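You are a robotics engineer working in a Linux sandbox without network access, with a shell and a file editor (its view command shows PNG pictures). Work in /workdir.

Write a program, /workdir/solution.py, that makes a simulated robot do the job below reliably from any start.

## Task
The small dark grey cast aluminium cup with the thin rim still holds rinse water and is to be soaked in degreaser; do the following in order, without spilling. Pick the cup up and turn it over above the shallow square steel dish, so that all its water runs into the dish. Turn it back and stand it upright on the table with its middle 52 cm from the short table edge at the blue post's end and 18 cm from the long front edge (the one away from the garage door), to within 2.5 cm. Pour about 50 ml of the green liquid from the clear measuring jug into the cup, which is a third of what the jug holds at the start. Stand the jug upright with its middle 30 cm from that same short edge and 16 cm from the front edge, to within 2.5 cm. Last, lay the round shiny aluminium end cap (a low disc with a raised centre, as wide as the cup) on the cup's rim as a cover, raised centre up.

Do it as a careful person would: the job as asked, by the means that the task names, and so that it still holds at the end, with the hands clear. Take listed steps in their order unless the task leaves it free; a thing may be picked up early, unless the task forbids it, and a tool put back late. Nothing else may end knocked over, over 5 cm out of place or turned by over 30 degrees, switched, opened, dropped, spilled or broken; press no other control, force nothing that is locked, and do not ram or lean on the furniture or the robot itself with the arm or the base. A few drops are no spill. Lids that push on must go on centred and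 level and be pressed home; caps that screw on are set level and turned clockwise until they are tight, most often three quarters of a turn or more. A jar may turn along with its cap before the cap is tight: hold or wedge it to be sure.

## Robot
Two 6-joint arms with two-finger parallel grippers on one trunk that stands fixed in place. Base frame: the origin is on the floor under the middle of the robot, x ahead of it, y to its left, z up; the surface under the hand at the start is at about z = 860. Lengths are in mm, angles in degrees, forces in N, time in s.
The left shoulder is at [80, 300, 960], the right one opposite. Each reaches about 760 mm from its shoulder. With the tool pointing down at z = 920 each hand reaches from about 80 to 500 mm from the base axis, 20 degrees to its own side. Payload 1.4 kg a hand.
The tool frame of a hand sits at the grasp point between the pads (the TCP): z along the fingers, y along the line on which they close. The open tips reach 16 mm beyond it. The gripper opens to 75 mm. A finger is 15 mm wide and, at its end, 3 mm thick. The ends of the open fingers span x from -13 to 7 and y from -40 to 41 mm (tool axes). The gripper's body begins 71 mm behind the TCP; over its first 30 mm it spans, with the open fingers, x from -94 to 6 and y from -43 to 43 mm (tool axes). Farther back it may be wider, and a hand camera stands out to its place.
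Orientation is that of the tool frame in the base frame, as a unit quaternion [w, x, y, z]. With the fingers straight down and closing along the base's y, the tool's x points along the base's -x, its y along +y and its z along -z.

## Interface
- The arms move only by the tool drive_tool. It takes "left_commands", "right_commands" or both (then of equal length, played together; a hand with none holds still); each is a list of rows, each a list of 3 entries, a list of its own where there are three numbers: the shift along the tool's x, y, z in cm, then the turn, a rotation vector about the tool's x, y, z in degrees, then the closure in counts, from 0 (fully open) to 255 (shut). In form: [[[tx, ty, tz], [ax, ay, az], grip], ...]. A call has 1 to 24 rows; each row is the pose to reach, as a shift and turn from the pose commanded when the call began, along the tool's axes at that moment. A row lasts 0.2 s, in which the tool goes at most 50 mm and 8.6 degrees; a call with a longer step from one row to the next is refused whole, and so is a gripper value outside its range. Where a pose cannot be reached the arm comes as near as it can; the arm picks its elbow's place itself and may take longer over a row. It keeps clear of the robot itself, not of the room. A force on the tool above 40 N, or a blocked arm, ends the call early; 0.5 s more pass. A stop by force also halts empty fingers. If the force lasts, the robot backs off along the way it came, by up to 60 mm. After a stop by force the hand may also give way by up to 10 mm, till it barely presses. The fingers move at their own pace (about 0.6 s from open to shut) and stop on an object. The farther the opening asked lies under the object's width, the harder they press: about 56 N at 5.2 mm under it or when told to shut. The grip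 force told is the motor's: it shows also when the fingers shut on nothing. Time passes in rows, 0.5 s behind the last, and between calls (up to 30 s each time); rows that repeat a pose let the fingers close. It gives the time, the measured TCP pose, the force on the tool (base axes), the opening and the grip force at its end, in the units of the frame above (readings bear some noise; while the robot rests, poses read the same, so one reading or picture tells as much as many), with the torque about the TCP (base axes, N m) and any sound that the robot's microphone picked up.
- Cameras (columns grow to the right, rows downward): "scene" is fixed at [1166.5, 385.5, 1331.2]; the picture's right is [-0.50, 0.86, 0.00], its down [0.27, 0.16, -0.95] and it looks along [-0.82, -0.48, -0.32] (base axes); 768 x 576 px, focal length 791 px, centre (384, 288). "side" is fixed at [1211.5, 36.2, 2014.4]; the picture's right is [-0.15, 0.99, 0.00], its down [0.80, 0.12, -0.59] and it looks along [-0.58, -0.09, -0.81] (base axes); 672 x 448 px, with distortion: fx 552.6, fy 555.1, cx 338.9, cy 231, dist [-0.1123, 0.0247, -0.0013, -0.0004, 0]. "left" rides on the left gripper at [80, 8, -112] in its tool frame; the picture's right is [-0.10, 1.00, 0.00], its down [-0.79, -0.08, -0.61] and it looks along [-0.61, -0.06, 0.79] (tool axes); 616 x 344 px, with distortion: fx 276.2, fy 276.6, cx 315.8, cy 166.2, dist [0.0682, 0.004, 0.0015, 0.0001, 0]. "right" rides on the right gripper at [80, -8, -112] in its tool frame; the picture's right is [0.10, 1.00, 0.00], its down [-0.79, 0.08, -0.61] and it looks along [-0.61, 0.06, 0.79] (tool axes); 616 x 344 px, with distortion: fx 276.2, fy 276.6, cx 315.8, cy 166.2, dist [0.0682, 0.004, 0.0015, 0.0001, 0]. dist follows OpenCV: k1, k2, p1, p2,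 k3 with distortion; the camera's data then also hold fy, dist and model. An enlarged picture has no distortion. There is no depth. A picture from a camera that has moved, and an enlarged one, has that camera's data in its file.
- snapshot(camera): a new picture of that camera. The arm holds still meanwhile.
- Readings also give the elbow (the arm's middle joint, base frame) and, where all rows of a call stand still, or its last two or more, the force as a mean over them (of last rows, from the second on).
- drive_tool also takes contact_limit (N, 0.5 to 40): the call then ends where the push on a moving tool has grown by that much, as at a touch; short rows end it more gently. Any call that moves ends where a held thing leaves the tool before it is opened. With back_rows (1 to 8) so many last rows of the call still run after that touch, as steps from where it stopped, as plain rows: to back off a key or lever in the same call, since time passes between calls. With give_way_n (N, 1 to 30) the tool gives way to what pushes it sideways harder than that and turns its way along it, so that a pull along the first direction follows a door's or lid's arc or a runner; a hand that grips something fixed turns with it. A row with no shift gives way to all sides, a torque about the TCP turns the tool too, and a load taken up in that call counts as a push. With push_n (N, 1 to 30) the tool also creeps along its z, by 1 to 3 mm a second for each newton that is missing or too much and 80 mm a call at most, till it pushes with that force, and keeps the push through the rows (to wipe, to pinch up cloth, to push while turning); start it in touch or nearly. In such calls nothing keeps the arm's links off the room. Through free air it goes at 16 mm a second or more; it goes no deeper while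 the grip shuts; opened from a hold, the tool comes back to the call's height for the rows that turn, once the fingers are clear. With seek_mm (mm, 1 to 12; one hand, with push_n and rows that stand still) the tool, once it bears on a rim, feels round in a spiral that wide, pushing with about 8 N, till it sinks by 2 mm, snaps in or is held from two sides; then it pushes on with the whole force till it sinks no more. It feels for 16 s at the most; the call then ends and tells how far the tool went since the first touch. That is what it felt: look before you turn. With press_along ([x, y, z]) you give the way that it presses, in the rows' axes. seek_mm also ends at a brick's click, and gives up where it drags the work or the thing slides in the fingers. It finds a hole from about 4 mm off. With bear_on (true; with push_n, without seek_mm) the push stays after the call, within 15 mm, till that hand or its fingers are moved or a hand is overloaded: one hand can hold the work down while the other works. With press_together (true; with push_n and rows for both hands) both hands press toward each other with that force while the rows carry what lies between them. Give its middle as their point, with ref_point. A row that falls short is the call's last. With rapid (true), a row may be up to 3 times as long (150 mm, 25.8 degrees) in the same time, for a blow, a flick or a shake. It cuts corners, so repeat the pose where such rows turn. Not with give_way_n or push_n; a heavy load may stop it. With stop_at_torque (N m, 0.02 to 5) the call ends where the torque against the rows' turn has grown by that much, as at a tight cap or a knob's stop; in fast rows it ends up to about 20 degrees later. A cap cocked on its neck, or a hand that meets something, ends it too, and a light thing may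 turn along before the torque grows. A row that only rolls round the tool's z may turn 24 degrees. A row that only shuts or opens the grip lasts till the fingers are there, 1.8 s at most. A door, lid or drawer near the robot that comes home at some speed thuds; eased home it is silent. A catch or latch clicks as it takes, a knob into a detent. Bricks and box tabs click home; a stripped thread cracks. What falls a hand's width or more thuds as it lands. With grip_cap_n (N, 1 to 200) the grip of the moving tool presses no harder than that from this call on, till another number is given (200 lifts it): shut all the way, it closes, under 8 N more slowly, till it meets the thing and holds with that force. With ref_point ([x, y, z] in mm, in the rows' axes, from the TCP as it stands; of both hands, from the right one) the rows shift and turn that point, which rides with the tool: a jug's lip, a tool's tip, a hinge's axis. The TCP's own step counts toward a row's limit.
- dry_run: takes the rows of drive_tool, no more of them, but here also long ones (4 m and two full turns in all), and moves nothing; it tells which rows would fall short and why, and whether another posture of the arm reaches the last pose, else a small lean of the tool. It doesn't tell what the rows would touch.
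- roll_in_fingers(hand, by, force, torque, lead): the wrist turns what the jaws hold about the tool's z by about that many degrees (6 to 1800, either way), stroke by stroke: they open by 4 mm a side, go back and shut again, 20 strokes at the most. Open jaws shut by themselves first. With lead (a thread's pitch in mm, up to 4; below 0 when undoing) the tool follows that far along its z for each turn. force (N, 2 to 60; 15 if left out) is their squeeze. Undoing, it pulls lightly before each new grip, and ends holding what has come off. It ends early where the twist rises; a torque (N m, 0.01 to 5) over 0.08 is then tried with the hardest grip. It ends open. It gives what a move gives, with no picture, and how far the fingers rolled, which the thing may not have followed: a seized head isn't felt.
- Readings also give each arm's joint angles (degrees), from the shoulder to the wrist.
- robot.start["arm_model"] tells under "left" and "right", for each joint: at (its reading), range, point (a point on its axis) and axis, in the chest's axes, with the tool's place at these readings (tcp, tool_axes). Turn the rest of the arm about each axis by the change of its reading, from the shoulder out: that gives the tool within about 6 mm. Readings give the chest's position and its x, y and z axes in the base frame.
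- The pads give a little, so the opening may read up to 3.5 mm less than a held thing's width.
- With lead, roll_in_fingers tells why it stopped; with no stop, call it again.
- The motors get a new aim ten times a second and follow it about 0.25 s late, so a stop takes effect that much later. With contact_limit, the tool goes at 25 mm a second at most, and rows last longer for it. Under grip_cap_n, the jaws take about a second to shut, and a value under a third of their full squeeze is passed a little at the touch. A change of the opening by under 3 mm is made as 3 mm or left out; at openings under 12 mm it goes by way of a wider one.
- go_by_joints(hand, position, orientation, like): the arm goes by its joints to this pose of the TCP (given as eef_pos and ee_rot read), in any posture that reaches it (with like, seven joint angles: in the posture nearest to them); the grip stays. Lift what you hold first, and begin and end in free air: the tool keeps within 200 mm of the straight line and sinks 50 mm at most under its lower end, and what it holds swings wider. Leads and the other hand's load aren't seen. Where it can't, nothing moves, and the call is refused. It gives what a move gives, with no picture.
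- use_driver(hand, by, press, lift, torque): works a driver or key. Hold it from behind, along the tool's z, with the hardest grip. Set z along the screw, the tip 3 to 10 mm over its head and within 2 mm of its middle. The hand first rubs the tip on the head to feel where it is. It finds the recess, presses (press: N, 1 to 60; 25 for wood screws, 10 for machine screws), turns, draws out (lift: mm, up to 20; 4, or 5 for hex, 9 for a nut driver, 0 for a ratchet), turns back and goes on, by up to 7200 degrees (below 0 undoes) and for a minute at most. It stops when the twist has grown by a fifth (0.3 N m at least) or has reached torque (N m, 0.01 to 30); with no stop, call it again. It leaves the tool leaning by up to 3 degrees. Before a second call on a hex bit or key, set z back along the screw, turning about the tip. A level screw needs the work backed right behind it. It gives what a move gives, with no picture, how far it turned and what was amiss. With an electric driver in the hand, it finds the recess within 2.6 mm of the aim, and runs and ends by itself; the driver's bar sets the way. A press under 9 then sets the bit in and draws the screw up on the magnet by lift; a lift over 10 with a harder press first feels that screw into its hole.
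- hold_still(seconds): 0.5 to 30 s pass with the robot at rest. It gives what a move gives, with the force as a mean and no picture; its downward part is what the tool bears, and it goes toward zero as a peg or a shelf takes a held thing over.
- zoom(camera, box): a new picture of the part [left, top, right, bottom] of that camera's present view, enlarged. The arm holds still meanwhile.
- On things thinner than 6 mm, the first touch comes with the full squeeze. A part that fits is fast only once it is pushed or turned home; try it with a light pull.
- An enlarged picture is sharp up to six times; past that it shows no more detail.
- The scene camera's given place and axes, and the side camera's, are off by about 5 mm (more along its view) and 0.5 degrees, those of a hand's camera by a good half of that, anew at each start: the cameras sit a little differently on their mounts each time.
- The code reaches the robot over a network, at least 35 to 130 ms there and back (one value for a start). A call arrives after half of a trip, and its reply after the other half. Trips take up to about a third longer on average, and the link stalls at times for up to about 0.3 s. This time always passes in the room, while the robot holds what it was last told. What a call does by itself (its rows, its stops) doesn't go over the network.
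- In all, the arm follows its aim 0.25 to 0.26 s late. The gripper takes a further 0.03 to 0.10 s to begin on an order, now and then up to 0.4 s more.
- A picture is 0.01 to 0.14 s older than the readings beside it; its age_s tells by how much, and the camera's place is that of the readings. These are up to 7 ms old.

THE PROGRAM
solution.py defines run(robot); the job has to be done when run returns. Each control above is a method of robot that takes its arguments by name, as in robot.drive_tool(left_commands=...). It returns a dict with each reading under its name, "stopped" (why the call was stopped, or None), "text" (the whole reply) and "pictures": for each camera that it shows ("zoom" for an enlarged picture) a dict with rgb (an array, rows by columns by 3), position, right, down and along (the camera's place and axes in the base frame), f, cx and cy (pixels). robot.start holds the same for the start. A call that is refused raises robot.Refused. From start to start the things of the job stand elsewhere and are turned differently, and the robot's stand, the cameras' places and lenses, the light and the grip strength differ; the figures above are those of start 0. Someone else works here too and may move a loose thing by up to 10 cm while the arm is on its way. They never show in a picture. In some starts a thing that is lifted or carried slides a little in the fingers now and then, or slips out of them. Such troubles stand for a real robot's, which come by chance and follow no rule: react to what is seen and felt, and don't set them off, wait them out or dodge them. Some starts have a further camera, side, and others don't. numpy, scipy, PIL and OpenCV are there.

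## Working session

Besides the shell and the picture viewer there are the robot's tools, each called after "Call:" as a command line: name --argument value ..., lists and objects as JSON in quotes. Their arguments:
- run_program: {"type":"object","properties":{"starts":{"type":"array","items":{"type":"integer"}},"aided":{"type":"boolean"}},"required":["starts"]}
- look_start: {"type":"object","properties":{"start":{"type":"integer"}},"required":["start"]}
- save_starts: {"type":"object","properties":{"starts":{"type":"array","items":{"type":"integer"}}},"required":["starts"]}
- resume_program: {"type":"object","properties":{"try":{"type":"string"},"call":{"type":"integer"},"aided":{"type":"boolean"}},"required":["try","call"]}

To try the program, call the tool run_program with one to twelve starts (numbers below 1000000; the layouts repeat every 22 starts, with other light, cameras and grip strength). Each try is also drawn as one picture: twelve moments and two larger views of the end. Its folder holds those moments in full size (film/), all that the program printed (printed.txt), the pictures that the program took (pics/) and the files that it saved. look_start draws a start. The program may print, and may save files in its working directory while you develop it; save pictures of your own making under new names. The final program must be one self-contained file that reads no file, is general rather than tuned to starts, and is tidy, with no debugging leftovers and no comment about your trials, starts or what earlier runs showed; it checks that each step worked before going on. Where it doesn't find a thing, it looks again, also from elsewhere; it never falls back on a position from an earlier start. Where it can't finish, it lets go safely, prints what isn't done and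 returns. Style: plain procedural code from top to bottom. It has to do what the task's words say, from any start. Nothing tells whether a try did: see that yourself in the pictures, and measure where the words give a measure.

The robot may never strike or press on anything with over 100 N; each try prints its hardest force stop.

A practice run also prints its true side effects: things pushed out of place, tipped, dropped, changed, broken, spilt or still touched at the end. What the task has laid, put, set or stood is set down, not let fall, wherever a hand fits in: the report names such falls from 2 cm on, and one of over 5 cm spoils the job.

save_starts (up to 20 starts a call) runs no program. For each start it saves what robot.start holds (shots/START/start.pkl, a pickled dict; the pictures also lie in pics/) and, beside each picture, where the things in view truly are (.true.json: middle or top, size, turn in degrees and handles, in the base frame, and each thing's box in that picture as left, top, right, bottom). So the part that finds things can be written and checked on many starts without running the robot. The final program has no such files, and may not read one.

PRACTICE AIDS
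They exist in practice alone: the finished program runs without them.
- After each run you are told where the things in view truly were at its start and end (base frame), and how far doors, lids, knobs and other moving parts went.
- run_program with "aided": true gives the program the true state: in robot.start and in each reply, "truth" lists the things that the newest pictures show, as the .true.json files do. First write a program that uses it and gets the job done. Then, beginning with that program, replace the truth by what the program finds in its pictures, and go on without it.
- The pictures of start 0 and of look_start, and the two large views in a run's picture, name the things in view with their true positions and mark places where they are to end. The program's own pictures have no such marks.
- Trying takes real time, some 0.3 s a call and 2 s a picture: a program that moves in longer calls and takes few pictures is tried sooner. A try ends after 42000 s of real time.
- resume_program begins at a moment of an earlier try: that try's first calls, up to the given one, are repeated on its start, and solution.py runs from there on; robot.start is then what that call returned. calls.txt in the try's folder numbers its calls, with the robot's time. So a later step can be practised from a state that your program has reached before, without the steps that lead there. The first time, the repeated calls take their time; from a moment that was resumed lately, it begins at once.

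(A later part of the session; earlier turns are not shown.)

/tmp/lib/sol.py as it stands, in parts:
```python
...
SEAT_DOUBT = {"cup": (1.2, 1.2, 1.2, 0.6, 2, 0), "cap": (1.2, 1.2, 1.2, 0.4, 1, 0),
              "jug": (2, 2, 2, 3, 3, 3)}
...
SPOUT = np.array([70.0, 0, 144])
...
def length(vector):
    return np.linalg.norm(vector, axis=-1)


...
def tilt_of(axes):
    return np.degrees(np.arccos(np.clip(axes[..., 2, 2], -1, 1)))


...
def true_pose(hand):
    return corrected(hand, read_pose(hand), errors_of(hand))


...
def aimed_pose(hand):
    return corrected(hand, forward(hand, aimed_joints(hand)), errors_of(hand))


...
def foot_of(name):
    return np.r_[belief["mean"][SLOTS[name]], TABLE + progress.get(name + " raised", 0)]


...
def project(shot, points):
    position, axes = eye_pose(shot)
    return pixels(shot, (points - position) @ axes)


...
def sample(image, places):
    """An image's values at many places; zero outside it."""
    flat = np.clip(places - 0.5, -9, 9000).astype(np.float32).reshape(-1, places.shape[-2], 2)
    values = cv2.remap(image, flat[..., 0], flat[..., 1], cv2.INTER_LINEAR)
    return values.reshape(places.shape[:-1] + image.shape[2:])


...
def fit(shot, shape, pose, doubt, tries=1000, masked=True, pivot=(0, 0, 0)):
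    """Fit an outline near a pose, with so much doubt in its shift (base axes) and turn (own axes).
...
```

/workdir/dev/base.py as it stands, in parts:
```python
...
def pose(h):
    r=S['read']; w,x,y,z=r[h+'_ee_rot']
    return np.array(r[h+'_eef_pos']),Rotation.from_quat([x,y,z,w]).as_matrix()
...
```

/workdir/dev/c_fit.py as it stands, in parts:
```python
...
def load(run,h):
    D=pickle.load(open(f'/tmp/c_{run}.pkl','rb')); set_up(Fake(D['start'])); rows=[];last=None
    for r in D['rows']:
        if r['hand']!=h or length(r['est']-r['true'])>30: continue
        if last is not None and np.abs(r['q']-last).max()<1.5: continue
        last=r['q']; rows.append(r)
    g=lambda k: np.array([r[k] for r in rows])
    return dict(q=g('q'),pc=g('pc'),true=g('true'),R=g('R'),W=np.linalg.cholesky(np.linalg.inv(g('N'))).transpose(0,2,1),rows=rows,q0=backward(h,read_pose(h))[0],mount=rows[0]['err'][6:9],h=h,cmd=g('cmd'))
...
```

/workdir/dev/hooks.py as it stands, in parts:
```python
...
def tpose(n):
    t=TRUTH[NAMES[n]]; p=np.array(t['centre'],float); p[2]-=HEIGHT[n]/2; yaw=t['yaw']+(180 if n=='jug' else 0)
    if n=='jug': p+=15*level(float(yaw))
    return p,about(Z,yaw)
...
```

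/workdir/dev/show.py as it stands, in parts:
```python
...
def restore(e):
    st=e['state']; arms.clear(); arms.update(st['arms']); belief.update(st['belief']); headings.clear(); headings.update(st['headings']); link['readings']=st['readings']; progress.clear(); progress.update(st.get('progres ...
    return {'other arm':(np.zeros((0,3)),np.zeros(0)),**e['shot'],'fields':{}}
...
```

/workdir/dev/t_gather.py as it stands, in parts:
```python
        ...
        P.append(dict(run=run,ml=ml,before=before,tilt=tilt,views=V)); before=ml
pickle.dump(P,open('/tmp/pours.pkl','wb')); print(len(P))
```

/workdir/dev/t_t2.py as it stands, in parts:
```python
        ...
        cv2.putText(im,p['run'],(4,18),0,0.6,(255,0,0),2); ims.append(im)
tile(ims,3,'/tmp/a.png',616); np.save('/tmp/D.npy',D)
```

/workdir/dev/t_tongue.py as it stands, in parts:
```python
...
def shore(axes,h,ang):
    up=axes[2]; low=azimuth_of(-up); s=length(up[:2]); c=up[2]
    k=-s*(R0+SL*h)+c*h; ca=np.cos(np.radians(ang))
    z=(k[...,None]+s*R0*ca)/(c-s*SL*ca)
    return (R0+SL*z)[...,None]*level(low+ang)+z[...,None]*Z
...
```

View /tmp/a.png

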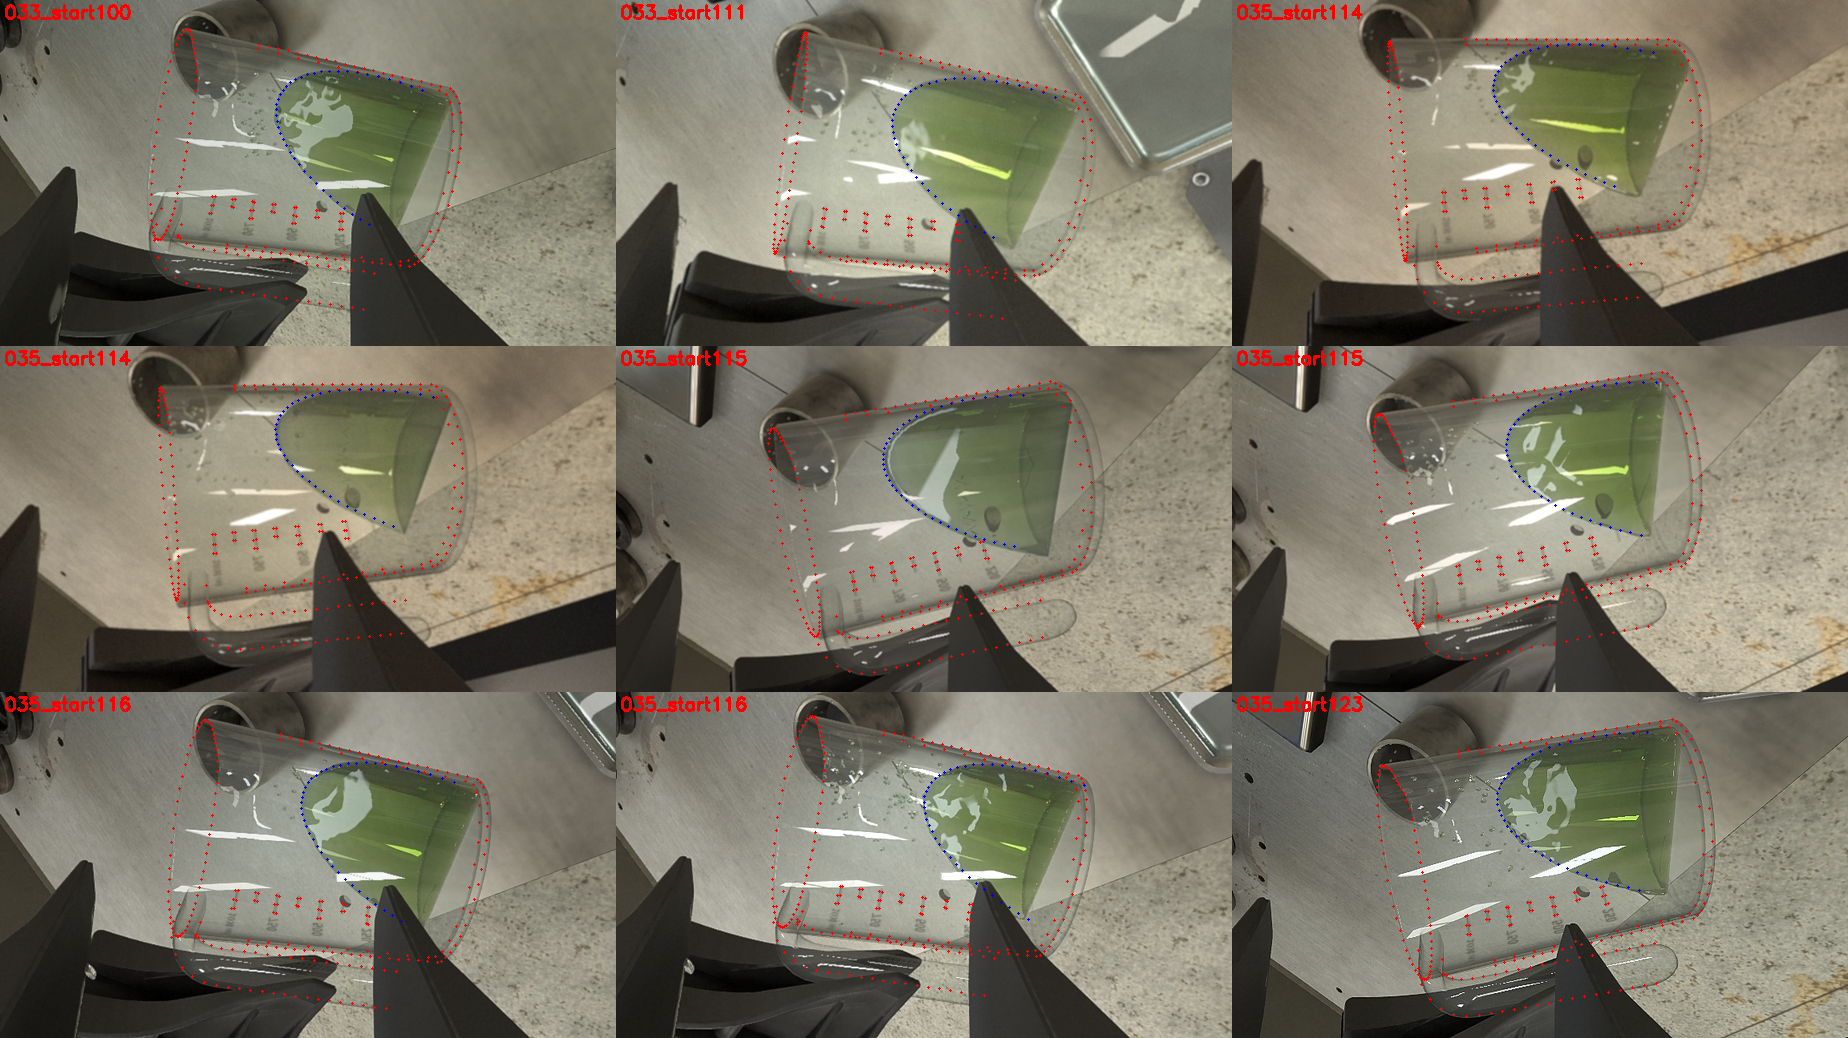

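```bash
cd /workdir/dev; cat > t_t3.py <<'EOF'
from t_tongue import *
def tongue(k,pose):
    H=np.arange(55.0,120,0.5); ang=np.arange(-35.0,36,1)
    im=np.log(cv2.GaussianBlur(k['rgb'].astype(np.float32),(0,0),1)+8)
    P=pose[0]+shore(pose[1],H,ang)@pose[1].T
    w=sample(im,project(k,P))@[-0.5,1,-0.5]
    g=np.median(w,axis=1); st=np.convolve(g,np.repeat([-1,0,1],[5,1,5])/5,'valid')
    pk=(st==maximum_filter(st,9))&(st>max(0.02,0.35*st.max()))
    return (H[5:-5][pk][-1],st[pk][-1]) if pk.any() else (60,0)
P=pickle.load(open('/tmp/pours.pkl','rb')); D=[]
for p in P:
    e=p['views'][-1]; k=restore(e); F=e['fits']; f=F[-1] if F[-1][1]>F[0][1]+0.07 else F[0]
    onset=p['tilt']-(p['before']+(p['ml']-p['before'])/0.72)/9.2; t0=tilt_of(f[0][1])
    piv=np.array([-95,-4,72.]); apart=length(F[0][0][0]+F[0][0][1]@piv-F[-1][0][0]-F[-1][0][1]@piv)
    b=max(F,key=lambda f:f[1]); o=[f'best {tilt_of(b[0][1]):.1f} {b[1]:.2f}']; row=[p['before'],onset,t0,tilt_of(b[0][1])]; T=time.time()
    for d in ([2,2,2,2,2,3],[1,1,1,1,1,1.5],[1,1,1,1,1,1.5]):
        b=fit(k,jug_outline,b[0],d,2000,pivot=(0,0,72)); o.append(f'{tilt_of(b[0][1]):.1f} {b[1]:.3f}'); row.append(tilt_of(b[0][1]))
    h=tongue(k,b[0])[0]; row.append(h); tt=e['state'].get('truth',{}).get(NAMES['jug'],{}).get('tilt',np.nan); row.append(tt)
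    print(p['run'].ljust(12),f"onset {onset:.2f} used {t0:.1f} {f[1]:.2f} apart {apart:.0f} |",' | '.join(o),'h',h,'true',tt,f'new onset {onset+row[-3]-t0:.2f} {time.time()-T:.1f}s',flush=True); D.append(row)
D=np.array(D); np.save('/tmp/D.npy',D)
for S in (D[:23],D[23:]): print([(np.mean(S[:,1]+S[:,c]-S[:,2]).round(2),np.std(S[:,1]+S[:,c]-S[:,2]).round(2),np.std(S[:,c]-S[:,-1]).round(2)) for c in range(2,7)])
EOF
python t_t3.py
```

```text
029_start10  onset 67.10 used 58.1 0.40 apart 13 | best 58.1 0.40 | 57.5 0.425 | 57.5 0.426 | 57.5 0.426 h 87.0 true 58 new onset 66.53 2.2s
029_start12  onset 66.91 used 58.4 0.42 apart 10 | best 59.8 0.42 | 59.5 0.424 | 58.6 0.416 | 58.6 0.418 h 88.0 true 59 new onset 67.19 2.6s
029_start15  onset 67.47 used 58.0 0.49 apart 3 | best 58.0 0.49 | 57.6 0.479 | 57.7 0.480 | 57.7 0.481 h 87.5 true 59 new onset 67.14 2.8s
029_start16  onset 68.03 used 57.7 0.41 apart 13 | best 58.3 0.43 | 58.4 0.432 | 58.4 0.432 | 58.4 0.432 h 85.5 true 58 new onset 68.73 2.9s
029_start3   onset 67.84 used 57.8 0.48 apart 0 | best 57.9 0.48 | 57.8 0.479 | 57.9 0.479 | 57.8 0.480 h 85.0 true 57 new onset 67.82 2.8s
029_start9   onset 68.03 used 58.2 0.47 apart 0 | best 58.3 0.47 | 58.6 0.457 | 58.8 0.457 | 58.8 0.458 h 85.5 true 58 new onset 68.59 2.2s
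030_start24  onset 66.97 used 57.4 0.43 apart 12 | best 57.4 0.43 | 57.7 0.438 | 57.7 0.438 | 57.7 0.439 h 87.5 true 58 new onset 67.28 2.0s
030_start26  onset 68.27 used 57.1 0.47 apart 11 | best 57.1 0.47 | 57.1 0.461 | 57.1 0.462 | 57.1 0.461 h 85.0 true 57 new onset 68.28 1.9s
030_start27  onset 67.16 used 58.3 0.39 apart 14 | best 58.3 0.39 | 58.3 0.427 | 58.2 0.427 | 58.3 0.427 h 87.0 true 59 new onset 67.11 1.9s
030_start30  onset 67.34 used 58.0 0.44 apart 4 | best 58.0 0.46 | 58.0 0.459 | 58.1 0.459 | 58.0 0.460 h 87.0 true 58 new onset 67.34 1.9s
030_start33  onset 67.90 used 58.4 0.47 apart 9 | best 58.4 0.47 | 58.4 0.455 | 58.4 0.456 | 58.4 0.457 h 87.0 true 59 new onset 67.91 1.8s
030_start35  onset 67.90 used 58.0 0.43 apart 10 | best 58.0 0.43 | 57.6 0.433 | 57.6 0.441 | 57.6 0.441 h 86.0 true 58 new onset 67.46 1.9s
030_start38  onset 68.83 used 58.7 0.38 apart 11 | best 57.5 0.43 | 57.5 0.434 | 57.5 0.433 | 57.5 0.433 h 86.5 true 58 new onset 67.65 2.1s
030_start38  onset 67.89 used 58.2 0.42 apart 10 | best 58.2 0.42 | 57.9 0.409 | 58.1 0.418 | 58.1 0.418 h 81.0 true 59 new onset 67.84 2.7s
030_start39  onset 67.90 used 58.3 0.45 apart 9 | best 58.3 0.45 | 58.3 0.442 | 58.4 0.435 | 58.4 0.434 h 87.0 true 58 new onset 67.97 2.9s
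030_start40  onset 68.08 used 57.3 0.45 apart 12 | best 57.4 0.48 | 57.8 0.479 | 57.8 0.480 | 57.8 0.480 h 83.5 true 57 new onset 68.57 2.8s
030_start41  onset 68.46 used 59.2 0.43 apart 2 | best 59.0 0.44 | 59.0 0.446 | 59.0 0.446 | 59.0 0.446 h 87.5 true 59 new onset 68.29 2.6s
030_start42  onset 67.16 used 57.6 0.39 apart 8 | best 58.1 0.45 | 58.2 0.446 | 58.1 0.447 | 58.1 0.447 h 87.5 true 59 new onset 67.68 2.6s
030_start9   onset 67.71 used 58.1 0.41 apart 12 | best 58.1 0.41 | 58.0 0.392 | 58.0 0.409 | 58.0 0.409 h 88.0 true 59 new onset 67.59 2.7s
032_start28  onset 68.08 used 58.7 0.36 apart 10 | best 59.7 0.36 | 59.7 0.359 | 59.7 0.360 | 59.7 0.360 h 88.0 true 59 new onset 69.09 2.8s
032_start31  onset 68.27 used 58.8 0.40 apart 12 | best 58.8 0.40 | 58.8 0.399 | 58.8 0.400 | 58.8 0.400 h 87.0 true 59 new onset 68.22 2.7s
032_start53  onset 68.27 used 58.1 0.37 apart 9 | best 58.1 0.37 | 57.8 0.384 | 57.8 0.385 | 57.8 0.384 h 86.0 true 58 new onset 67.98 2.8s
032_start9   onset 67.16 used 57.6 0.42 apart 12 | best 57.6 0.42 | 58.1 0.408 | 57.7 0.419 | 57.8 0.425 h 87.0 true 59 new onset 67.38 2.7s
033_start100 onset 66.41 used 57.6 0.40 apart 3 | best 58.2 0.42 | 58.3 0.416 | 58.2 0.417 | 58.3 0.416 h 88.0 true nan new onset 67.04 2.8s
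033_start102 onset 67.90 used 58.3 0.39 apart 9 | best 57.2 0.42 | 57.1 0.425 | 57.1 0.425 | 57.2 0.424 h 86.0 true nan new onset 66.77 2.9s
033_start103 onset 67.34 used 57.9 0.39 apart 12 | best 57.9 0.39 | 58.0 0.397 | 58.1 0.397 | 58.1 0.397 h 87.5 true nan new onset 67.57 2.9s
033_start104 onset 68.45 used 58.1 0.45 apart 5 | best 58.1 0.45 | 57.9 0.432 | 57.9 0.431 | 57.9 0.432 h 87.0 true nan new onset 68.31 3.0s
033_start105 onset 68.08 used 57.9 0.48 apart 1 | best 57.9 0.48 | 57.9 0.482 | 58.0 0.482 | 57.9 0.483 h 85.0 true nan new onset 68.16 2.7s
033_start106 onset 68.08 used 58.4 0.49 apart 13 | best 58.4 0.49 | 58.5 0.485 | 58.5 0.486 | 58.5 0.485 h 86.0 true nan new onset 68.18 2.3s
033_start107 onset 67.34 used 52.9 0.35 apart 14 | best 58.8 0.41 | 58.8 0.407 | 58.8 0.406 | 58.8 0.406 h 86.0 true nan new onset 73.24 2.0s
033_start108 onset 66.97 used 57.2 0.38 apart 9 | best 58.1 0.42 | 58.1 0.416 | 58.1 0.416 | 58.0 0.410 h 87.0 true nan new onset 67.83 2.2s
033_start109 onset 66.78 used 57.3 0.39 apart 11 | best 57.3 0.39 | 57.3 0.406 | 57.4 0.405 | 57.4 0.405 h 87.5 true nan new onset 66.81 1.9s
033_start110 onset 67.52 used 56.9 0.35 apart 4 | best 56.9 0.35 | 57.4 0.421 | 57.4 0.433 | 57.5 0.433 h 86.0 true nan new onset 68.08 2.3s
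033_start111 onset 68.64 used 58.1 0.37 apart 5 | best 58.1 0.37 | 57.9 0.377 | 57.9 0.378 | 57.9 0.379 h 85.0 true nan new onset 68.44 2.3s
035_start112 onset 66.63 used 57.7 0.38 apart 11 | best 57.7 0.38 | 58.0 0.435 | 58.0 0.436 | 58.1 0.436 h 88.0 true nan new onset 67.00 2.7s
035_start113 onset 67.37 used 58.4 0.36 apart 9 | best 58.3 0.38 | 58.3 0.381 | 58.3 0.381 | 58.3 0.381 h 88.0 true nan new onset 67.26 2.7s
035_start114 onset 68.49 used 57.8 0.39 apart 9 | best 58.3 0.40 | 58.3 0.395 | 58.3 0.395 | 58.3 0.395 h 86.0 true nan new onset 69.02 3.0s
035_start114 onset 68.30 used 58.0 0.38 apart 9 | best 58.0 0.38 | 58.0 0.384 | 58.0 0.385 | 58.0 0.386 h 76.5 true nan new onset 68.29 3.2s
035_start115 onset 70.35 used 57.0 0.40 apart 11 | best 54.9 0.45 | 54.9 0.448 | 54.9 0.448 | 54.9 0.448 h 85.5 true nan new onset 68.21 3.1s
035_start115 onset 67.56 used 57.9 0.42 apart 11 | best 57.9 0.42 | 57.9 0.434 | 57.8 0.438 | 57.8 0.437 h 77.5 true nan new onset 67.46 3.1s
035_start116 onset 68.68 used 58.3 0.43 apart 8 | best 58.3 0.43 | 58.4 0.423 | 57.6 0.418 | 57.6 0.417 h 87.5 true nan new onset 67.95 2.8s
035_start116 onset 67.74 used 59.9 0.40 apart 10 | best 59.9 0.40 | 59.9 0.403 | 59.9 0.403 | 59.9 0.403 h 75.0 true nan new onset 67.73 3.0s
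035_start118 onset 67.19 used 58.5 0.40 apart 9 | best 58.5 0.42 | 58.6 0.434 | 58.4 0.432 | 58.5 0.426 h 87.0 true nan new onset 67.18 3.0s
035_start119 onset 66.82 used 58.3 0.39 apart 12 | best 58.3 0.39 | 58.6 0.409 | 58.6 0.410 | 58.6 0.409 h 88.0 true nan new onset 67.14 2.7s
035_start120 onset 67.19 used 58.4 0.47 apart 12 | best 58.4 0.47 | 58.2 0.466 | 58.2 0.466 | 58.2 0.466 h 88.5 true nan new onset 66.98 2.5s
035_start121 onset 67.56 used 57.5 0.48 apart 8 | best 57.5 0.48 | 57.5 0.482 | 57.5 0.482 | 57.5 0.482 h 85.5 true nan new onset 67.56 2.5s
035_start123 onset 66.26 used 58.3 0.43 apart 13 | best 58.3 0.43 | 57.5 0.423 | 57.4 0.426 | 57.4 0.426 h 87.5 true nan new onset 65.36 2.4s
[(np.float64(67.77), np.float64(0.51), np.float64(0.6)), (np.float64(67.87), np.float64(0.51), np.float64(0.61)), (np.float64(67.84), np.float64(0.57), np.float64(0.63)), (np.float64(67.81), np.float64(0.61), np.float64(0.66)), (np.float64(67.81), np.float64(0.6), np.float64(0.64))]
[(np.float64(67.65), np.float64(0.88), np.float64(nan)), (np.float64(67.84), np.float64(1.33), np.float64(nan)), (np.float64(67.84), np.float64(1.36), np.float64(nan)), (np.float64(67.8), np.float64(1.36), np.float64(nan)), (np.float64(67.82), np.float64(1.35), np.float64(nan))]
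```

```bash
cd /workdir/dev; cat > t_t4.py <<'EOF'
from t_tongue import *
P=pickle.load(open('/tmp/pours.pkl','rb'))[:23]; D=[]
for p in P:
    onset=p['tilt']-(p['before']+(p['ml']-p['before'])/0.72)/9.2; U=[];B=[]
    for e in p['views']:
        k=restore(e); F=e['fits']; f=F[-1] if F[-1][1]>F[0][1]+0.07 else F[0]; b=max(F,key=lambda f:f[1]); T=true_pose('left')
        U.append(T[1].T@f[0][1]); B.append(T[1].T@b[0][1])
    u=tilt_of(T[1]@np.array(U)); b=tilt_of(T[1]@np.array(B)); tt=e['state']['truth'][NAMES['jug']]['tilt']
    lag=tilt_of(aimed_pose('left')[1]@U[-1])-u[-1]
    print(p['run'].ljust(12),f'{onset:.2f}',u,b,tt,f'lag {lag:.2f}'); D.append(onset-u[-1]+np.array([u[-1],b[-1],np.median(u),np.median(b),u.mean(),b.mean(),u[1:].mean(),b[1:].mean(),np.median(np.r_[u,b]),tt]))
print(np.mean(D,0),np.std(D,0))
EOF
python t_t4.py; grep -E "tip 6|brink|brisk|MEAS" ../runs/030_start{24,38,41,27}/dev.txt | grep -v right | cut -c1-230
```

```text
029_start10  67.10 [58.52 57.91 58.06] [58.52 57.91 58.06] 58 lag 0.09
029_start12  66.91 [59.18 58.22 58.35] [59.18 58.22 59.79] 59 lag -0.22
029_start15  67.47 [58.88 58.14 58.01] [58.88 58.14 58.01] 59 lag -0.14
029_start16  68.03 [56.91 58.25 57.68] [56.93 58.25 58.3 ] 58 lag -0.26
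029_start3   67.84 [58.1  57.93 57.84] [57.27 57.98 57.85] 57 lag 0.07
029_start9   68.03 [58.31 58.34 58.25] [58.48 58.34 58.31] 58 lag -0.34
030_start24  66.97 [55.6  58.11 57.36] [56.55 57.59 57.36] 58 lag -0.12
030_start26  68.27 [57.16 57.74 57.08] [57.16 58.44 57.08] 57 lag 0.26
030_start27  67.16 [58.91 58.3  58.3 ] [59.12 58.3  58.3 ] 59 lag -0.30
030_start30  67.34 [57.78 58.1  58.05] [58.14 58.14 57.96] 58 lag -0.10
030_start33  67.90 [58.46 58.08 58.35] [57.53 58.57 58.35] 59 lag -0.08
030_start35  67.90 [58.41 57.75 58.03] [58.41 57.75 58.03] 58 lag 0.25
030_start38  68.83 [58.32 58.04 58.66] [58.32 57.77 57.46] 58 lag -0.04
030_start38  67.89 [58.61 58.03 58.15] [58.61 58.15 58.15] 59 lag -0.03
030_start39  67.90 [58.52 58.22 58.35] [58.75 59.08 58.35] 58 lag -0.22
030_start40  68.08 [57.21 57.87 57.32] [57.21 57.59 57.38] 57 lag 0.13
030_start41  68.46 [60.26 58.07 59.21] [60.26 57.66 59.04] 59 lag -0.07
030_start42  67.16 [57.81 58.03 57.62] [58.86 58.35 58.13] 59 lag -0.03
030_start9   67.71 [58.53 57.83 58.08] [58.55 57.83 58.08] 59 lag 0.17
032_start28  68.08 [59.02 58.18 58.69] [59.35 58.18 59.66] 59 lag -0.17
032_start31  68.27 [59.04 58.29 58.82] [58.67 58.29 58.82] 59 lag -0.28
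032_start53  68.27 [58.39 58.2  58.09] [58.31 58.2  58.09] 58 lag -0.19
032_start9   67.16 [58.41 57.98 57.63] [58.41 57.98 57.63] 59 lag 0.02
[67.77 67.87 67.8  67.9  67.83 67.89 67.76 67.83 67.84 68.03] [0.51 0.51 0.47 0.45 0.48 0.43 0.46 0.48 0.43 0.5 ]
../runs/030_start24/dev.txt:[173 299.2] tip 61.0 left err [-0.7, 0.7, 4.4] F [-1.5, 1.2, -2.8] open 9.50 jug at [419.2, -83.6, 925.6] tilt 60.21 true 61 cerr [3.4, 1.8, 0.6]
../runs/030_start24/dev.txt:[173 299.2] brink left err [-0.7, 0.7, 4.4] F [-1.5, 1.2, -2.8] open 9.50 jug at [419.2, -83.6, 925.6] tilt 60.21 true 61 cerr [3.4, 1.8, 0.6]
../runs/030_start24/dev.txt:[174 304.2] brisk 75.15 left err [5.3, 0.6, -3.3] F [4.0, -3.0, -3.2] open 9.50 jug at [424.3, -84.0, 917.5] tilt 56.34 true 57 cerr [1.4, -1.0, 1.2]
../runs/030_start24/dev.txt:[184 315.9] MEASURED 54.19
../runs/030_start38/dev.txt:[164 306.4] tip 61.0 left err [-0.8, 1.0, 10.5] F [-8.0, 2.2, -4.1] open 9.50 jug at [533.4, -93.8, 931.5] tilt 60.14 true 60 cerr [0.8, 6.0, -0.4]
../runs/030_start38/dev.txt:[164 306.4] brink left err [-0.8, 1.0, 10.5] F [-8.0, 2.2, -4.1] open 9.50 jug at [533.4, -93.8, 931.5] tilt 60.14 true 60 cerr [0.8, 6.0, -0.4]
../runs/030_start38/dev.txt:[165 311.4] brisk 75.15 left err [4.3, 1.5, -3.7] F [4.6, -2.3, -3.1] open 9.50 jug at [535.4, -92.4, 917.2] tilt 56.78 true 56 cerr [-0.2, 1.9, 0.4]
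../runs/030_start38/dev.txt:[177 325.4] MEASURED 41.87
../runs/030_start38/dev.txt:[213 380.0] tip 61.0 left err [-0.6, 1.9, 11.5] F [-7.2, 2.8, -3.4] open 9.50 jug at [532.4, -93.4, 932.7] tilt 60.77 true 61 cerr [-0.7, 4.6, -0.8]
../runs/030_start38/dev.txt:[213 380.0] brink left err [-0.6, 1.9, 11.5] F [-7.2, 2.8, -3.4] open 9.50 jug at [532.4, -93.4, 932.7] tilt 60.77 true 61 cerr [-0.7, 4.6, -0.8]
../runs/030_start38/dev.txt:[214 385.0] brisk 74.30 left err [3.6, 2.3, -8.7] F [6.9, -2.9, -1.4] open 9.50 jug at [533.8, -91.3, 912.3] tilt 57.09 true 57 cerr [-2.2, 0.8, 0.3]
../runs/030_start38/dev.txt:[224 397.1] MEASURED 54.19
../runs/030_start41/dev.txt:[174 322.6] tip 61.0 left err [-0.6, 1.3, 6.5] F [-5.3, 2.7, -3.6] open 9.60 jug at [475.6, -89.9, 927.8] tilt 60.30 true 60 cerr [6.4, 5.0, -5.3]
../runs/030_start41/dev.txt:[174 322.6] brink left err [-0.6, 1.3, 6.5] F [-5.3, 2.7, -3.6] open 9.60 jug at [475.6, -89.9, 927.8] tilt 60.30 true 60 cerr [6.4, 5.0, -5.3]
../runs/030_start41/dev.txt:[175 327.7] brisk 75.15 left err [6.0, 1.9, -2.5] F [-0.4, 0.5, -3.6] open 9.60 jug at [481.1, -90.1, 918.3] tilt 56.55 true 56 cerr [4.3, 2.7, -5.2]
../runs/030_start41/dev.txt:[184 339.3] MEASURED 44.33
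../runs/030_start27/dev.txt:[173 305.1] tip 61.0 left err [0.3, 1.1, -2.6] F [-5.4, 2.8, -2.9] open 9.60 jug at [416.0, -84.6, 919.0] tilt 61.43 true 62 cerr [2.2, 3.1, 0.9]
../runs/030_start27/dev.txt:[173 305.1] brink left err [0.3, 1.1, -2.6] F [-5.4, 2.8, -2.9] open 9.60 jug at [416.0, -84.6, 919.0] tilt 61.43 true 62 cerr [2.2, 3.1, 0.9]
../runs/030_start27/dev.txt:[174 310.1] brisk 75.15 left err [5.0, -0.8, -2.8] F [0.6, 0.2, -4.0] open 9.60 jug at [422.1, -87.0, 918.0] tilt 56.59 true 57 cerr [-0.5, 1.0, 0.5]
../runs/030_start27/dev.txt:[183 321.2] MEASURED 52.95
```

```bash
cd /workdir/dev; cat > t_t5.py <<'EOF'
from t_tongue import *
P=pickle.load(open('/tmp/pours.pkl','rb')); D=[]
for p in P:
    onset=p['tilt']-(p['before']+(p['ml']-p['before'])/0.72)/9.2; U=[];B=[];o=[]
    for e in p['views']:
        k=restore(e); F=e['fits']; f=F[-1] if F[-1][1]>F[0][1]+0.07 else F[0]; b=max(F,key=lambda f:f[1]); T=true_pose('left')
        piv=np.array([0,0,72.])
        n=fit(k,jug_outline,(f[0][0]+(f[0][1]-b[0][1])@piv,b[0][1]),np.array(SEAT_DOUBT['jug'])/2,2000,pivot=piv)
        n=max(n,f,key=lambda f:f[1])
        sp=lambda x:x[0][0]+x[0][1]@SPOUT
        o.append(f'| {tilt_of(f[0][1]):.1f} {f[1]:.2f} > {tilt_of(n[0][1]):.1f} {n[1]:.2f} ({b[1]:.2f}) {length(sp(n)-sp(f)):.0f}')
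        U.append(T[1].T@f[0][1]); B.append(T[1].T@n[0][1])
    u=tilt_of(T[1]@np.array(U)); b=tilt_of(T[1]@np.array(B))
    print(p['run'].ljust(12),f'{onset:.2f}',*o,b,flush=True); D.append(onset-u[-1]+np.array([u[-1],b[-1],np.median(u),np.median(b),u.mean(),b.mean()]))
for S in (D[:23],D[23:]): print(np.mean(S,0),np.std(S,0))
EOF
python t_t5.py
```

```text
029_start10  67.10 | 49.5 0.43 > 49.4 0.43 (0.43) 0 | 57.1 0.42 > 57.2 0.42 (0.42) 0 | 58.1 0.40 > 57.9 0.41 (0.40) 2 [58.41 57.99 57.89]
029_start12  66.91 | 49.5 0.44 > 49.6 0.44 (0.44) 0 | 57.4 0.42 > 57.4 0.42 (0.42) 0 | 58.4 0.42 > 58.7 0.45 (0.42) 8 [59.22 58.23 58.74]
029_start15  67.47 | 49.9 0.46 > 49.9 0.46 (0.46) 0 | 57.0 0.48 > 57.0 0.48 (0.48) 0 | 58.0 0.49 > 58.0 0.49 (0.49) 0 [58.88 58.14 58.01]
029_start16  68.03 | 48.4 0.39 > 48.5 0.44 (0.44) 9 | 59.6 0.40 > 59.6 0.40 (0.40) 0 | 57.7 0.41 > 57.6 0.46 (0.43) 10 [57.01 58.25 57.6 ]
029_start3   67.84 | 50.9 0.46 > 50.0 0.47 (0.47) 2 | 58.1 0.46 > 58.1 0.46 (0.46) 0 | 57.8 0.48 > 57.9 0.48 (0.48) 0 [57.17 57.93 57.86]
029_start9   68.03 | 50.0 0.41 > 50.3 0.42 (0.42) 3 | 58.1 0.48 > 58.1 0.48 (0.48) 0 | 58.2 0.47 > 58.2 0.47 (0.47) 0 [58.58 58.34 58.25]
030_start24  66.97 | 47.5 0.39 > 47.2 0.41 (0.40) 8 | 60.7 0.42 > 60.7 0.42 (0.43) 0 | 57.4 0.43 > 57.4 0.43 (0.43) 0 [55.36 58.11 57.36]
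030_start26  68.27 | 50.1 0.44 > 50.1 0.44 (0.44) 0 | 57.9 0.45 > 57.9 0.45 (0.47) 0 | 57.1 0.47 > 57.1 0.47 (0.47) 0 [57.16 57.74 57.08]
030_start27  67.16 | 50.3 0.39 > 50.5 0.42 (0.42) 10 | 57.2 0.40 > 57.2 0.40 (0.40) 0 | 58.3 0.39 > 58.2 0.40 (0.39) 1 [59.12 58.3  58.16]
030_start30  67.34 | 49.7 0.43 > 49.7 0.44 (0.46) 3 | 58.3 0.41 > 58.4 0.45 (0.45) 2 | 58.0 0.44 > 58.1 0.46 (0.46) 2 [57.77 58.18 58.05]
030_start33  67.90 | 49.1 0.41 > 49.1 0.45 (0.42) 11 | 57.5 0.42 > 58.0 0.46 (0.45) 7 | 58.4 0.47 > 58.4 0.47 (0.47) 0 [58.39 58.57 58.35]
030_start35  67.90 | 48.7 0.44 > 48.6 0.44 (0.44) 1 | 56.7 0.42 > 56.6 0.42 (0.42) 0 | 58.0 0.43 > 57.8 0.44 (0.43) 0 [58.33 57.6  57.81]
030_start38  68.83 | 49.2 0.41 > 49.2 0.42 (0.41) 0 | 57.7 0.40 > 57.5 0.46 (0.45) 6 | 58.7 0.38 > 57.5 0.43 (0.43) 6 [58.31 57.91 57.45]
030_start38  67.89 | 49.7 0.43 > 49.7 0.43 (0.43) 0 | 57.6 0.43 > 57.9 0.46 (0.46) 5 | 58.2 0.42 > 58.2 0.42 (0.42) 0 [58.61 58.25 58.15]
030_start39  67.90 | 49.7 0.40 > 49.9 0.40 (0.41) 7 | 57.9 0.43 > 57.9 0.44 (0.44) 0 | 58.3 0.45 > 58.3 0.45 (0.45) 0 [58.76 58.22 58.35]
030_start40  68.08 | 49.6 0.41 > 49.6 0.41 (0.41) 0 | 58.7 0.50 > 58.3 0.52 (0.53) 8 | 57.3 0.45 > 58.1 0.46 (0.48) 10 [57.17 57.48 58.05]
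030_start41  68.46 | 51.3 0.43 > 51.2 0.43 (0.43) 0 | 55.9 0.43 > 55.7 0.44 (0.44) 1 | 59.2 0.43 > 59.0 0.45 (0.44) 1 [60.23 57.78 59.03]
030_start42  67.16 | 49.6 0.37 > 50.7 0.41 (0.41) 10 | 58.3 0.38 > 58.6 0.44 (0.44) 7 | 57.6 0.39 > 58.1 0.45 (0.45) 6 [58.94 58.35 58.14]
030_start9   67.71 | 50.4 0.42 > 50.4 0.42 (0.42) 0 | 57.4 0.42 > 57.4 0.42 (0.42) 0 | 58.1 0.41 > 58.1 0.41 (0.41) 0 [58.53 57.83 58.08]
032_start28  68.08 | 49.9 0.37 > 50.0 0.41 (0.40) 5 | 57.3 0.37 > 57.3 0.37 (0.37) 0 | 58.7 0.36 > 58.6 0.41 (0.36) 7 [59.17 58.18 58.59]
032_start31  68.27 | 50.7 0.40 > 50.7 0.40 (0.42) 0 | 57.5 0.45 > 57.5 0.45 (0.45) 0 | 58.8 0.40 > 58.8 0.40 (0.40) 0 [59.04 58.29 58.82]
032_start53  68.27 | 50.4 0.39 > 50.3 0.40 (0.40) 5 | 57.7 0.40 > 57.7 0.40 (0.40) 0 | 58.1 0.37 > 58.1 0.37 (0.37) 0 [58.28 58.2  58.09]
032_start9   67.16 | 49.1 0.44 > 49.1 0.44 (0.44) 0 | 57.8 0.42 > 57.8 0.42 (0.42) 0 | 57.6 0.42 > 57.6 0.42 (0.42) 0 [58.41 57.98 57.63]
033_start100 66.41 | 48.0 0.40 > 48.0 0.40 (0.41) 0 | 58.1 0.44 > 58.1 0.44 (0.44) 0 | 57.6 0.40 > 57.6 0.40 (0.42) 0 [58.84 58.5  57.65]
033_start102 67.90 | 50.4 0.39 > 48.3 0.41 (0.39) 4 | 57.1 0.42 > 57.0 0.42 (0.42) 0 | 58.3 0.39 > 58.3 0.39 (0.42) 0 [57.06 58.01 58.34]
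033_start103 67.34 | 50.1 0.34 > 50.9 0.40 (0.39) 10 | 57.4 0.37 > 57.4 0.37 (0.37) 0 | 57.9 0.39 > 57.8 0.39 (0.39) 0 [59.77 58.13 57.8 ]
033_start104 68.45 | 50.1 0.44 > 50.1 0.44 (0.44) 0 | 58.5 0.42 > 58.5 0.42 (0.42) 0 | 58.1 0.45 > 58.1 0.45 (0.45) 0 [58.15 58.47 58.12]
033_start105 68.08 | 50.5 0.47 > 50.4 0.48 (0.47) 1 | 58.1 0.46 > 58.2 0.46 (0.46) 0 | 57.9 0.48 > 58.0 0.48 (0.48) 1 [58.82 58.56 57.96]
033_start106 68.08 | 50.5 0.44 > 50.3 0.44 (0.44) 1 | 58.6 0.50 > 58.5 0.50 (0.50) 0 | 58.4 0.49 > 58.4 0.49 (0.49) 0 [57.35 57.63 58.41]
033_start107 67.34 | 50.1 0.42 > 50.8 0.46 (0.43) 7 | 58.5 0.38 > 58.3 0.41 (0.41) 3 | 52.9 0.35 > 58.4 0.43 (0.41) 13 [58.43 57.88 58.43]
033_start108 66.97 | 49.6 0.37 > 50.8 0.40 (0.41) 13 | 57.0 0.38 > 57.5 0.43 (0.43) 5 | 57.2 0.38 > 58.8 0.40 (0.42) 7 [60.77 58.99 58.84]
033_start109 66.78 | 49.9 0.40 > 49.8 0.40 (0.40) 0 | 57.4 0.38 > 57.4 0.38 (0.38) 0 | 57.3 0.39 > 57.3 0.39 (0.39) 0 [59.16 58.47 57.31]
033_start110 67.52 | 49.9 0.38 > 49.9 0.39 (0.40) 9 | 57.4 0.40 > 57.4 0.40 (0.40) 0 | 56.9 0.35 > 56.9 0.35 (0.35) 1 [59.33 58.55 56.9 ]
033_start111 68.64 | 50.0 0.36 > 50.0 0.36 (0.36) 0 | 58.2 0.37 > 57.9 0.37 (0.37) 1 | 58.1 0.37 > 58.1 0.37 (0.37) 0 [58.16 57.92 58.14]
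035_start112 66.63 | 50.5 0.39 > 50.1 0.41 (0.41) 3 | 57.1 0.38 > 57.7 0.43 (0.38) 5 | 57.7 0.38 > 58.0 0.39 (0.38) 1 [59.46 59.07 57.99]
035_start113 67.37 | 50.3 0.34 > 51.0 0.36 (0.36) 5 | 57.8 0.38 > 57.9 0.38 (0.38) 0 | 58.4 0.36 > 58.4 0.36 (0.38) 0 [59.47 58.61 58.41]
035_start114 68.49 | 49.0 0.36 > 49.0 0.36 (0.37) 0 | 57.5 0.40 > 57.3 0.41 (0.44) 2 | 57.8 0.39 > 57.8 0.39 (0.40) 0 [59.33 58.33 57.8 ]
035_start114 68.30 | 50.4 0.33 > 49.9 0.34 (0.33) 1 | 56.8 0.37 > 56.8 0.37 (0.37) 0 | 58.0 0.38 > 58.0 0.39 (0.38) 0 [59.42 58.2  58.04]
035_start115 70.35 | 50.1 0.39 > 48.1 0.45 (0.45) 4 | 57.4 0.35 > 56.3 0.37 (0.36) 4 | 57.0 0.40 > 55.7 0.44 (0.45) 7 [57.45 57.36 55.7 ]
035_start115 67.56 | 50.4 0.44 > 50.4 0.44 (0.44) 0 | 58.1 0.44 > 57.9 0.45 (0.45) 8 | 57.9 0.42 > 57.9 0.42 (0.42) 0 [58.33 58.04 57.9 ]
035_start116 68.68 | 50.2 0.46 > 50.2 0.46 (0.46) 0 | 57.2 0.44 > 56.8 0.45 (0.45) 4 | 58.3 0.43 > 58.3 0.43 (0.43) 0 [59.18 57.82 58.35]
035_start116 67.74 | 50.2 0.45 > 50.2 0.45 (0.45) 0 | 57.4 0.43 > 57.4 0.43 (0.43) 0 | 59.9 0.40 > 59.9 0.40 (0.40) 0 [59.21 58.48 59.89]
035_start118 67.19 | 50.6 0.36 > 51.0 0.40 (0.40) 6 | 57.7 0.39 > 57.9 0.43 (0.42) 7 | 58.5 0.40 > 58.7 0.41 (0.42) 2 [59.46 58.63 58.75]
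035_start119 66.82 | 50.6 0.36 > 50.6 0.37 (0.42) 4 | 57.4 0.36 > 57.6 0.36 (0.36) 0 | 58.3 0.39 > 58.3 0.39 (0.39) 0 [59.19 58.64 58.33]
035_start120 67.19 | 50.8 0.40 > 50.4 0.43 (0.43) 10 | 56.3 0.44 > 56.3 0.47 (0.47) 7 | 58.4 0.47 > 58.2 0.47 (0.47) 1 [60.01 58.53 58.23]
035_start121 67.56 | 49.5 0.41 > 49.2 0.41 (0.41) 1 | 58.4 0.46 > 58.4 0.46 (0.46) 0 | 57.5 0.48 > 57.5 0.48 (0.48) 0 [57.97 58.17 57.54]
035_start123 66.26 | 50.5 0.40 > 48.7 0.42 (0.42) 8 | 59.4 0.36 > 59.4 0.36 (0.36) 0 | 58.3 0.43 > 58.3 0.43 (0.43) 0 [54.95 58.02 58.3 ]
[67.77 67.75 67.8  67.8  67.83 67.83] [0.51 0.47 0.47 0.41 0.48 0.45]
[67.65 67.91 68.21 68.23 68.2  68.22] [0.88 1.28 1.36 1.34 1.19 1.36]
```

```bash
cd /workdir/dev; cat > t_t6.py <<'EOF'
from t_tongue import *
P=pickle.load(open('/tmp/pours.pkl','rb'))[:23]; D=[]
for p in P:
    o=[]
    for e in p['views']:
        k=restore(e); F=e['fits']; f=F[-1] if F[-1][1]>F[0][1]+0.07 else F[0]; b=max(F,key=lambda f:f[1]); TR=e['state']['truth']
        piv=np.array([0,0,72.])
        n=fit(k,jug_outline,(f[0][0]+(f[0][1]-b[0][1])@piv,b[0][1]),np.array(SEAT_DOUBT['jug'])/2,2000,pivot=piv)
        n=max(n,f,key=lambda f:f[1]); off=foot_of('cup')-tpose(TR,'cup')[0]
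        E=[x[0][0]+x[0][1]@[-15,0,72.5]-TR[NAMES['jug']]['centre']-off for x in (f,n,b)]; D.append(E)
        o.append(f'| {E[0].round()} > {E[1].round()}')
    print(p['run'].ljust(12),*o,flush=True)
print(np.mean(D,0),np.std(D,0))
EOF
python t_t6.py
```

```text
029_start10  | [5. 2. 2.] > [5. 2. 2.] | [5. 3. 1.] > [6. 3. 1.] | [6. 3. 2.] > [6. 3. 2.]
029_start12  | [3. 3. 2.] > [3. 3. 2.] | [3. 3. 1.] > [3. 3. 1.] | [3. 3. 0.] > [4. 1. 1.]
029_start15  | [10.  1. -0.] > [10.  1. -0.] | [ 9.  1. -1.] > [ 9.  1. -1.] | [ 8.  1. -1.] > [ 8.  1. -1.]
029_start16  | [ 4.  6. -1.] > [ 6.  4. -2.] | [ 5.  5. -3.] > [ 5.  5. -3.] | [3. 0. 3.] > [ 4. -1.  2.]
029_start3   | [3. 3. 1.] > [3. 3. 0.] | [3. 4. 1.] > [3. 4. 1.] | [4. 2. 1.] > [4. 3. 0.]
029_start9   | [-8.  5. -1.] > [-9.  4.  1.] | [-8.  9. -4.] > [-8.  9. -4.] | [-8.  8. -4.] > [-8.  8. -4.]
030_start24  | [6. 5. 1.] > [7. 3. 1.] | [ 6.  6. -3.] > [ 6.  6. -3.] | [4. 1. 1.] > [4. 1. 1.]
030_start26  | [4. 4. 0.] > [4. 4. 0.] | [5. 5. 1.] > [5. 5. 1.] | [ 5.  4. -0.] > [ 5.  4. -0.]
030_start27  | [3. 2. 1.] > [ 4. -0.  0.] | [3. 2. 0.] > [3. 2. 0.] | [3. 2. 1.] > [3. 2. 1.]
030_start30  | [2. 4. 1.] > [3. 3. 1.] | [2. 4. 0.] > [3. 3. 0.] | [3. 4. 1.] > [3. 3. 1.]
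030_start33  | [5. 2. 2.] > [ 6. -0.  2.] | [5. 3. 2.] > [6. 1. 2.] | [5. 0. 2.] > [5. 0. 2.]
030_start35  | [4. 2. 1.] > [4. 2. 1.] | [4. 1. 1.] > [3. 1. 1.] | [4. 2. 1.] > [4. 2. 1.]
030_start38  | [2. 2. 2.] > [2. 2. 2.] | [4. 2. 2.] > [4. 1. 1.] | [4. 4. 0.] > [ 4.  2. -1.]
030_start38  | [2. 2. 2.] > [2. 2. 2.] | [2. 3. 0.] > [3. 2. 1.] | [2. 3. 1.] > [2. 3. 1.]
030_start39  | [ 4.  3. -1.] > [ 4.  2. -1.] | [ 5.  4. -3.] > [ 5.  4. -3.] | [ 5.  3. -0.] > [ 5.  3. -0.]
030_start40  | [3. 3. 1.] > [3. 3. 1.] | [2. 2. 1.] > [3. 1. 0.] | [2. 1. 3.] > [ 3. -1.  3.]
030_start41  | [ 7.  6. -5.] > [ 7.  6. -4.] | [ 6.  5. -4.] > [ 6.  4. -4.] | [ 5.  5. -5.] > [ 5.  5. -5.]
030_start42  | [3. 2. 1.] > [5. 1. 0.] | [4. 2. 1.] > [4. 1. 1.] | [4. 2. 1.] > [4. 1. 0.]
030_start9   | [4. 1. 1.] > [4. 1. 1.] | [4. 2. 0.] > [4. 2. 0.] | [5. 1. 1.] > [5. 1. 1.]
032_start28  | [2. 2. 0.] > [3. 1. 0.] | [ 3.  2. -0.] > [ 3.  2. -0.] | [2. 2. 2.] > [4. 1. 1.]
032_start31  | [ 6.  5. -4.] > [ 6.  5. -4.] | [4. 0. 1.] > [4. 0. 1.] | [ 6.  5. -4.] > [ 6.  5. -4.]
032_start53  | [5. 2. 0.] > [5. 1. 0.] | [ 5.  3. -1.] > [ 5.  3. -1.] | [ 5.  3. -1.] > [ 5.  3. -1.]
032_start9   | [5. 0. 2.] > [5. 0. 2.] | [5. 0. 2.] > [5. 0. 2.] | [5. 1. 0.] > [5. 1. 0.]
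[[ 3.68  2.85  0.15]
 [ 3.95  2.42  0.03]
 [ 4.09  3.13 -0.65]] [[3.01 1.78 1.86]
 [3.04 1.9  1.83]
 [3.13 2.48 2.65]]
```

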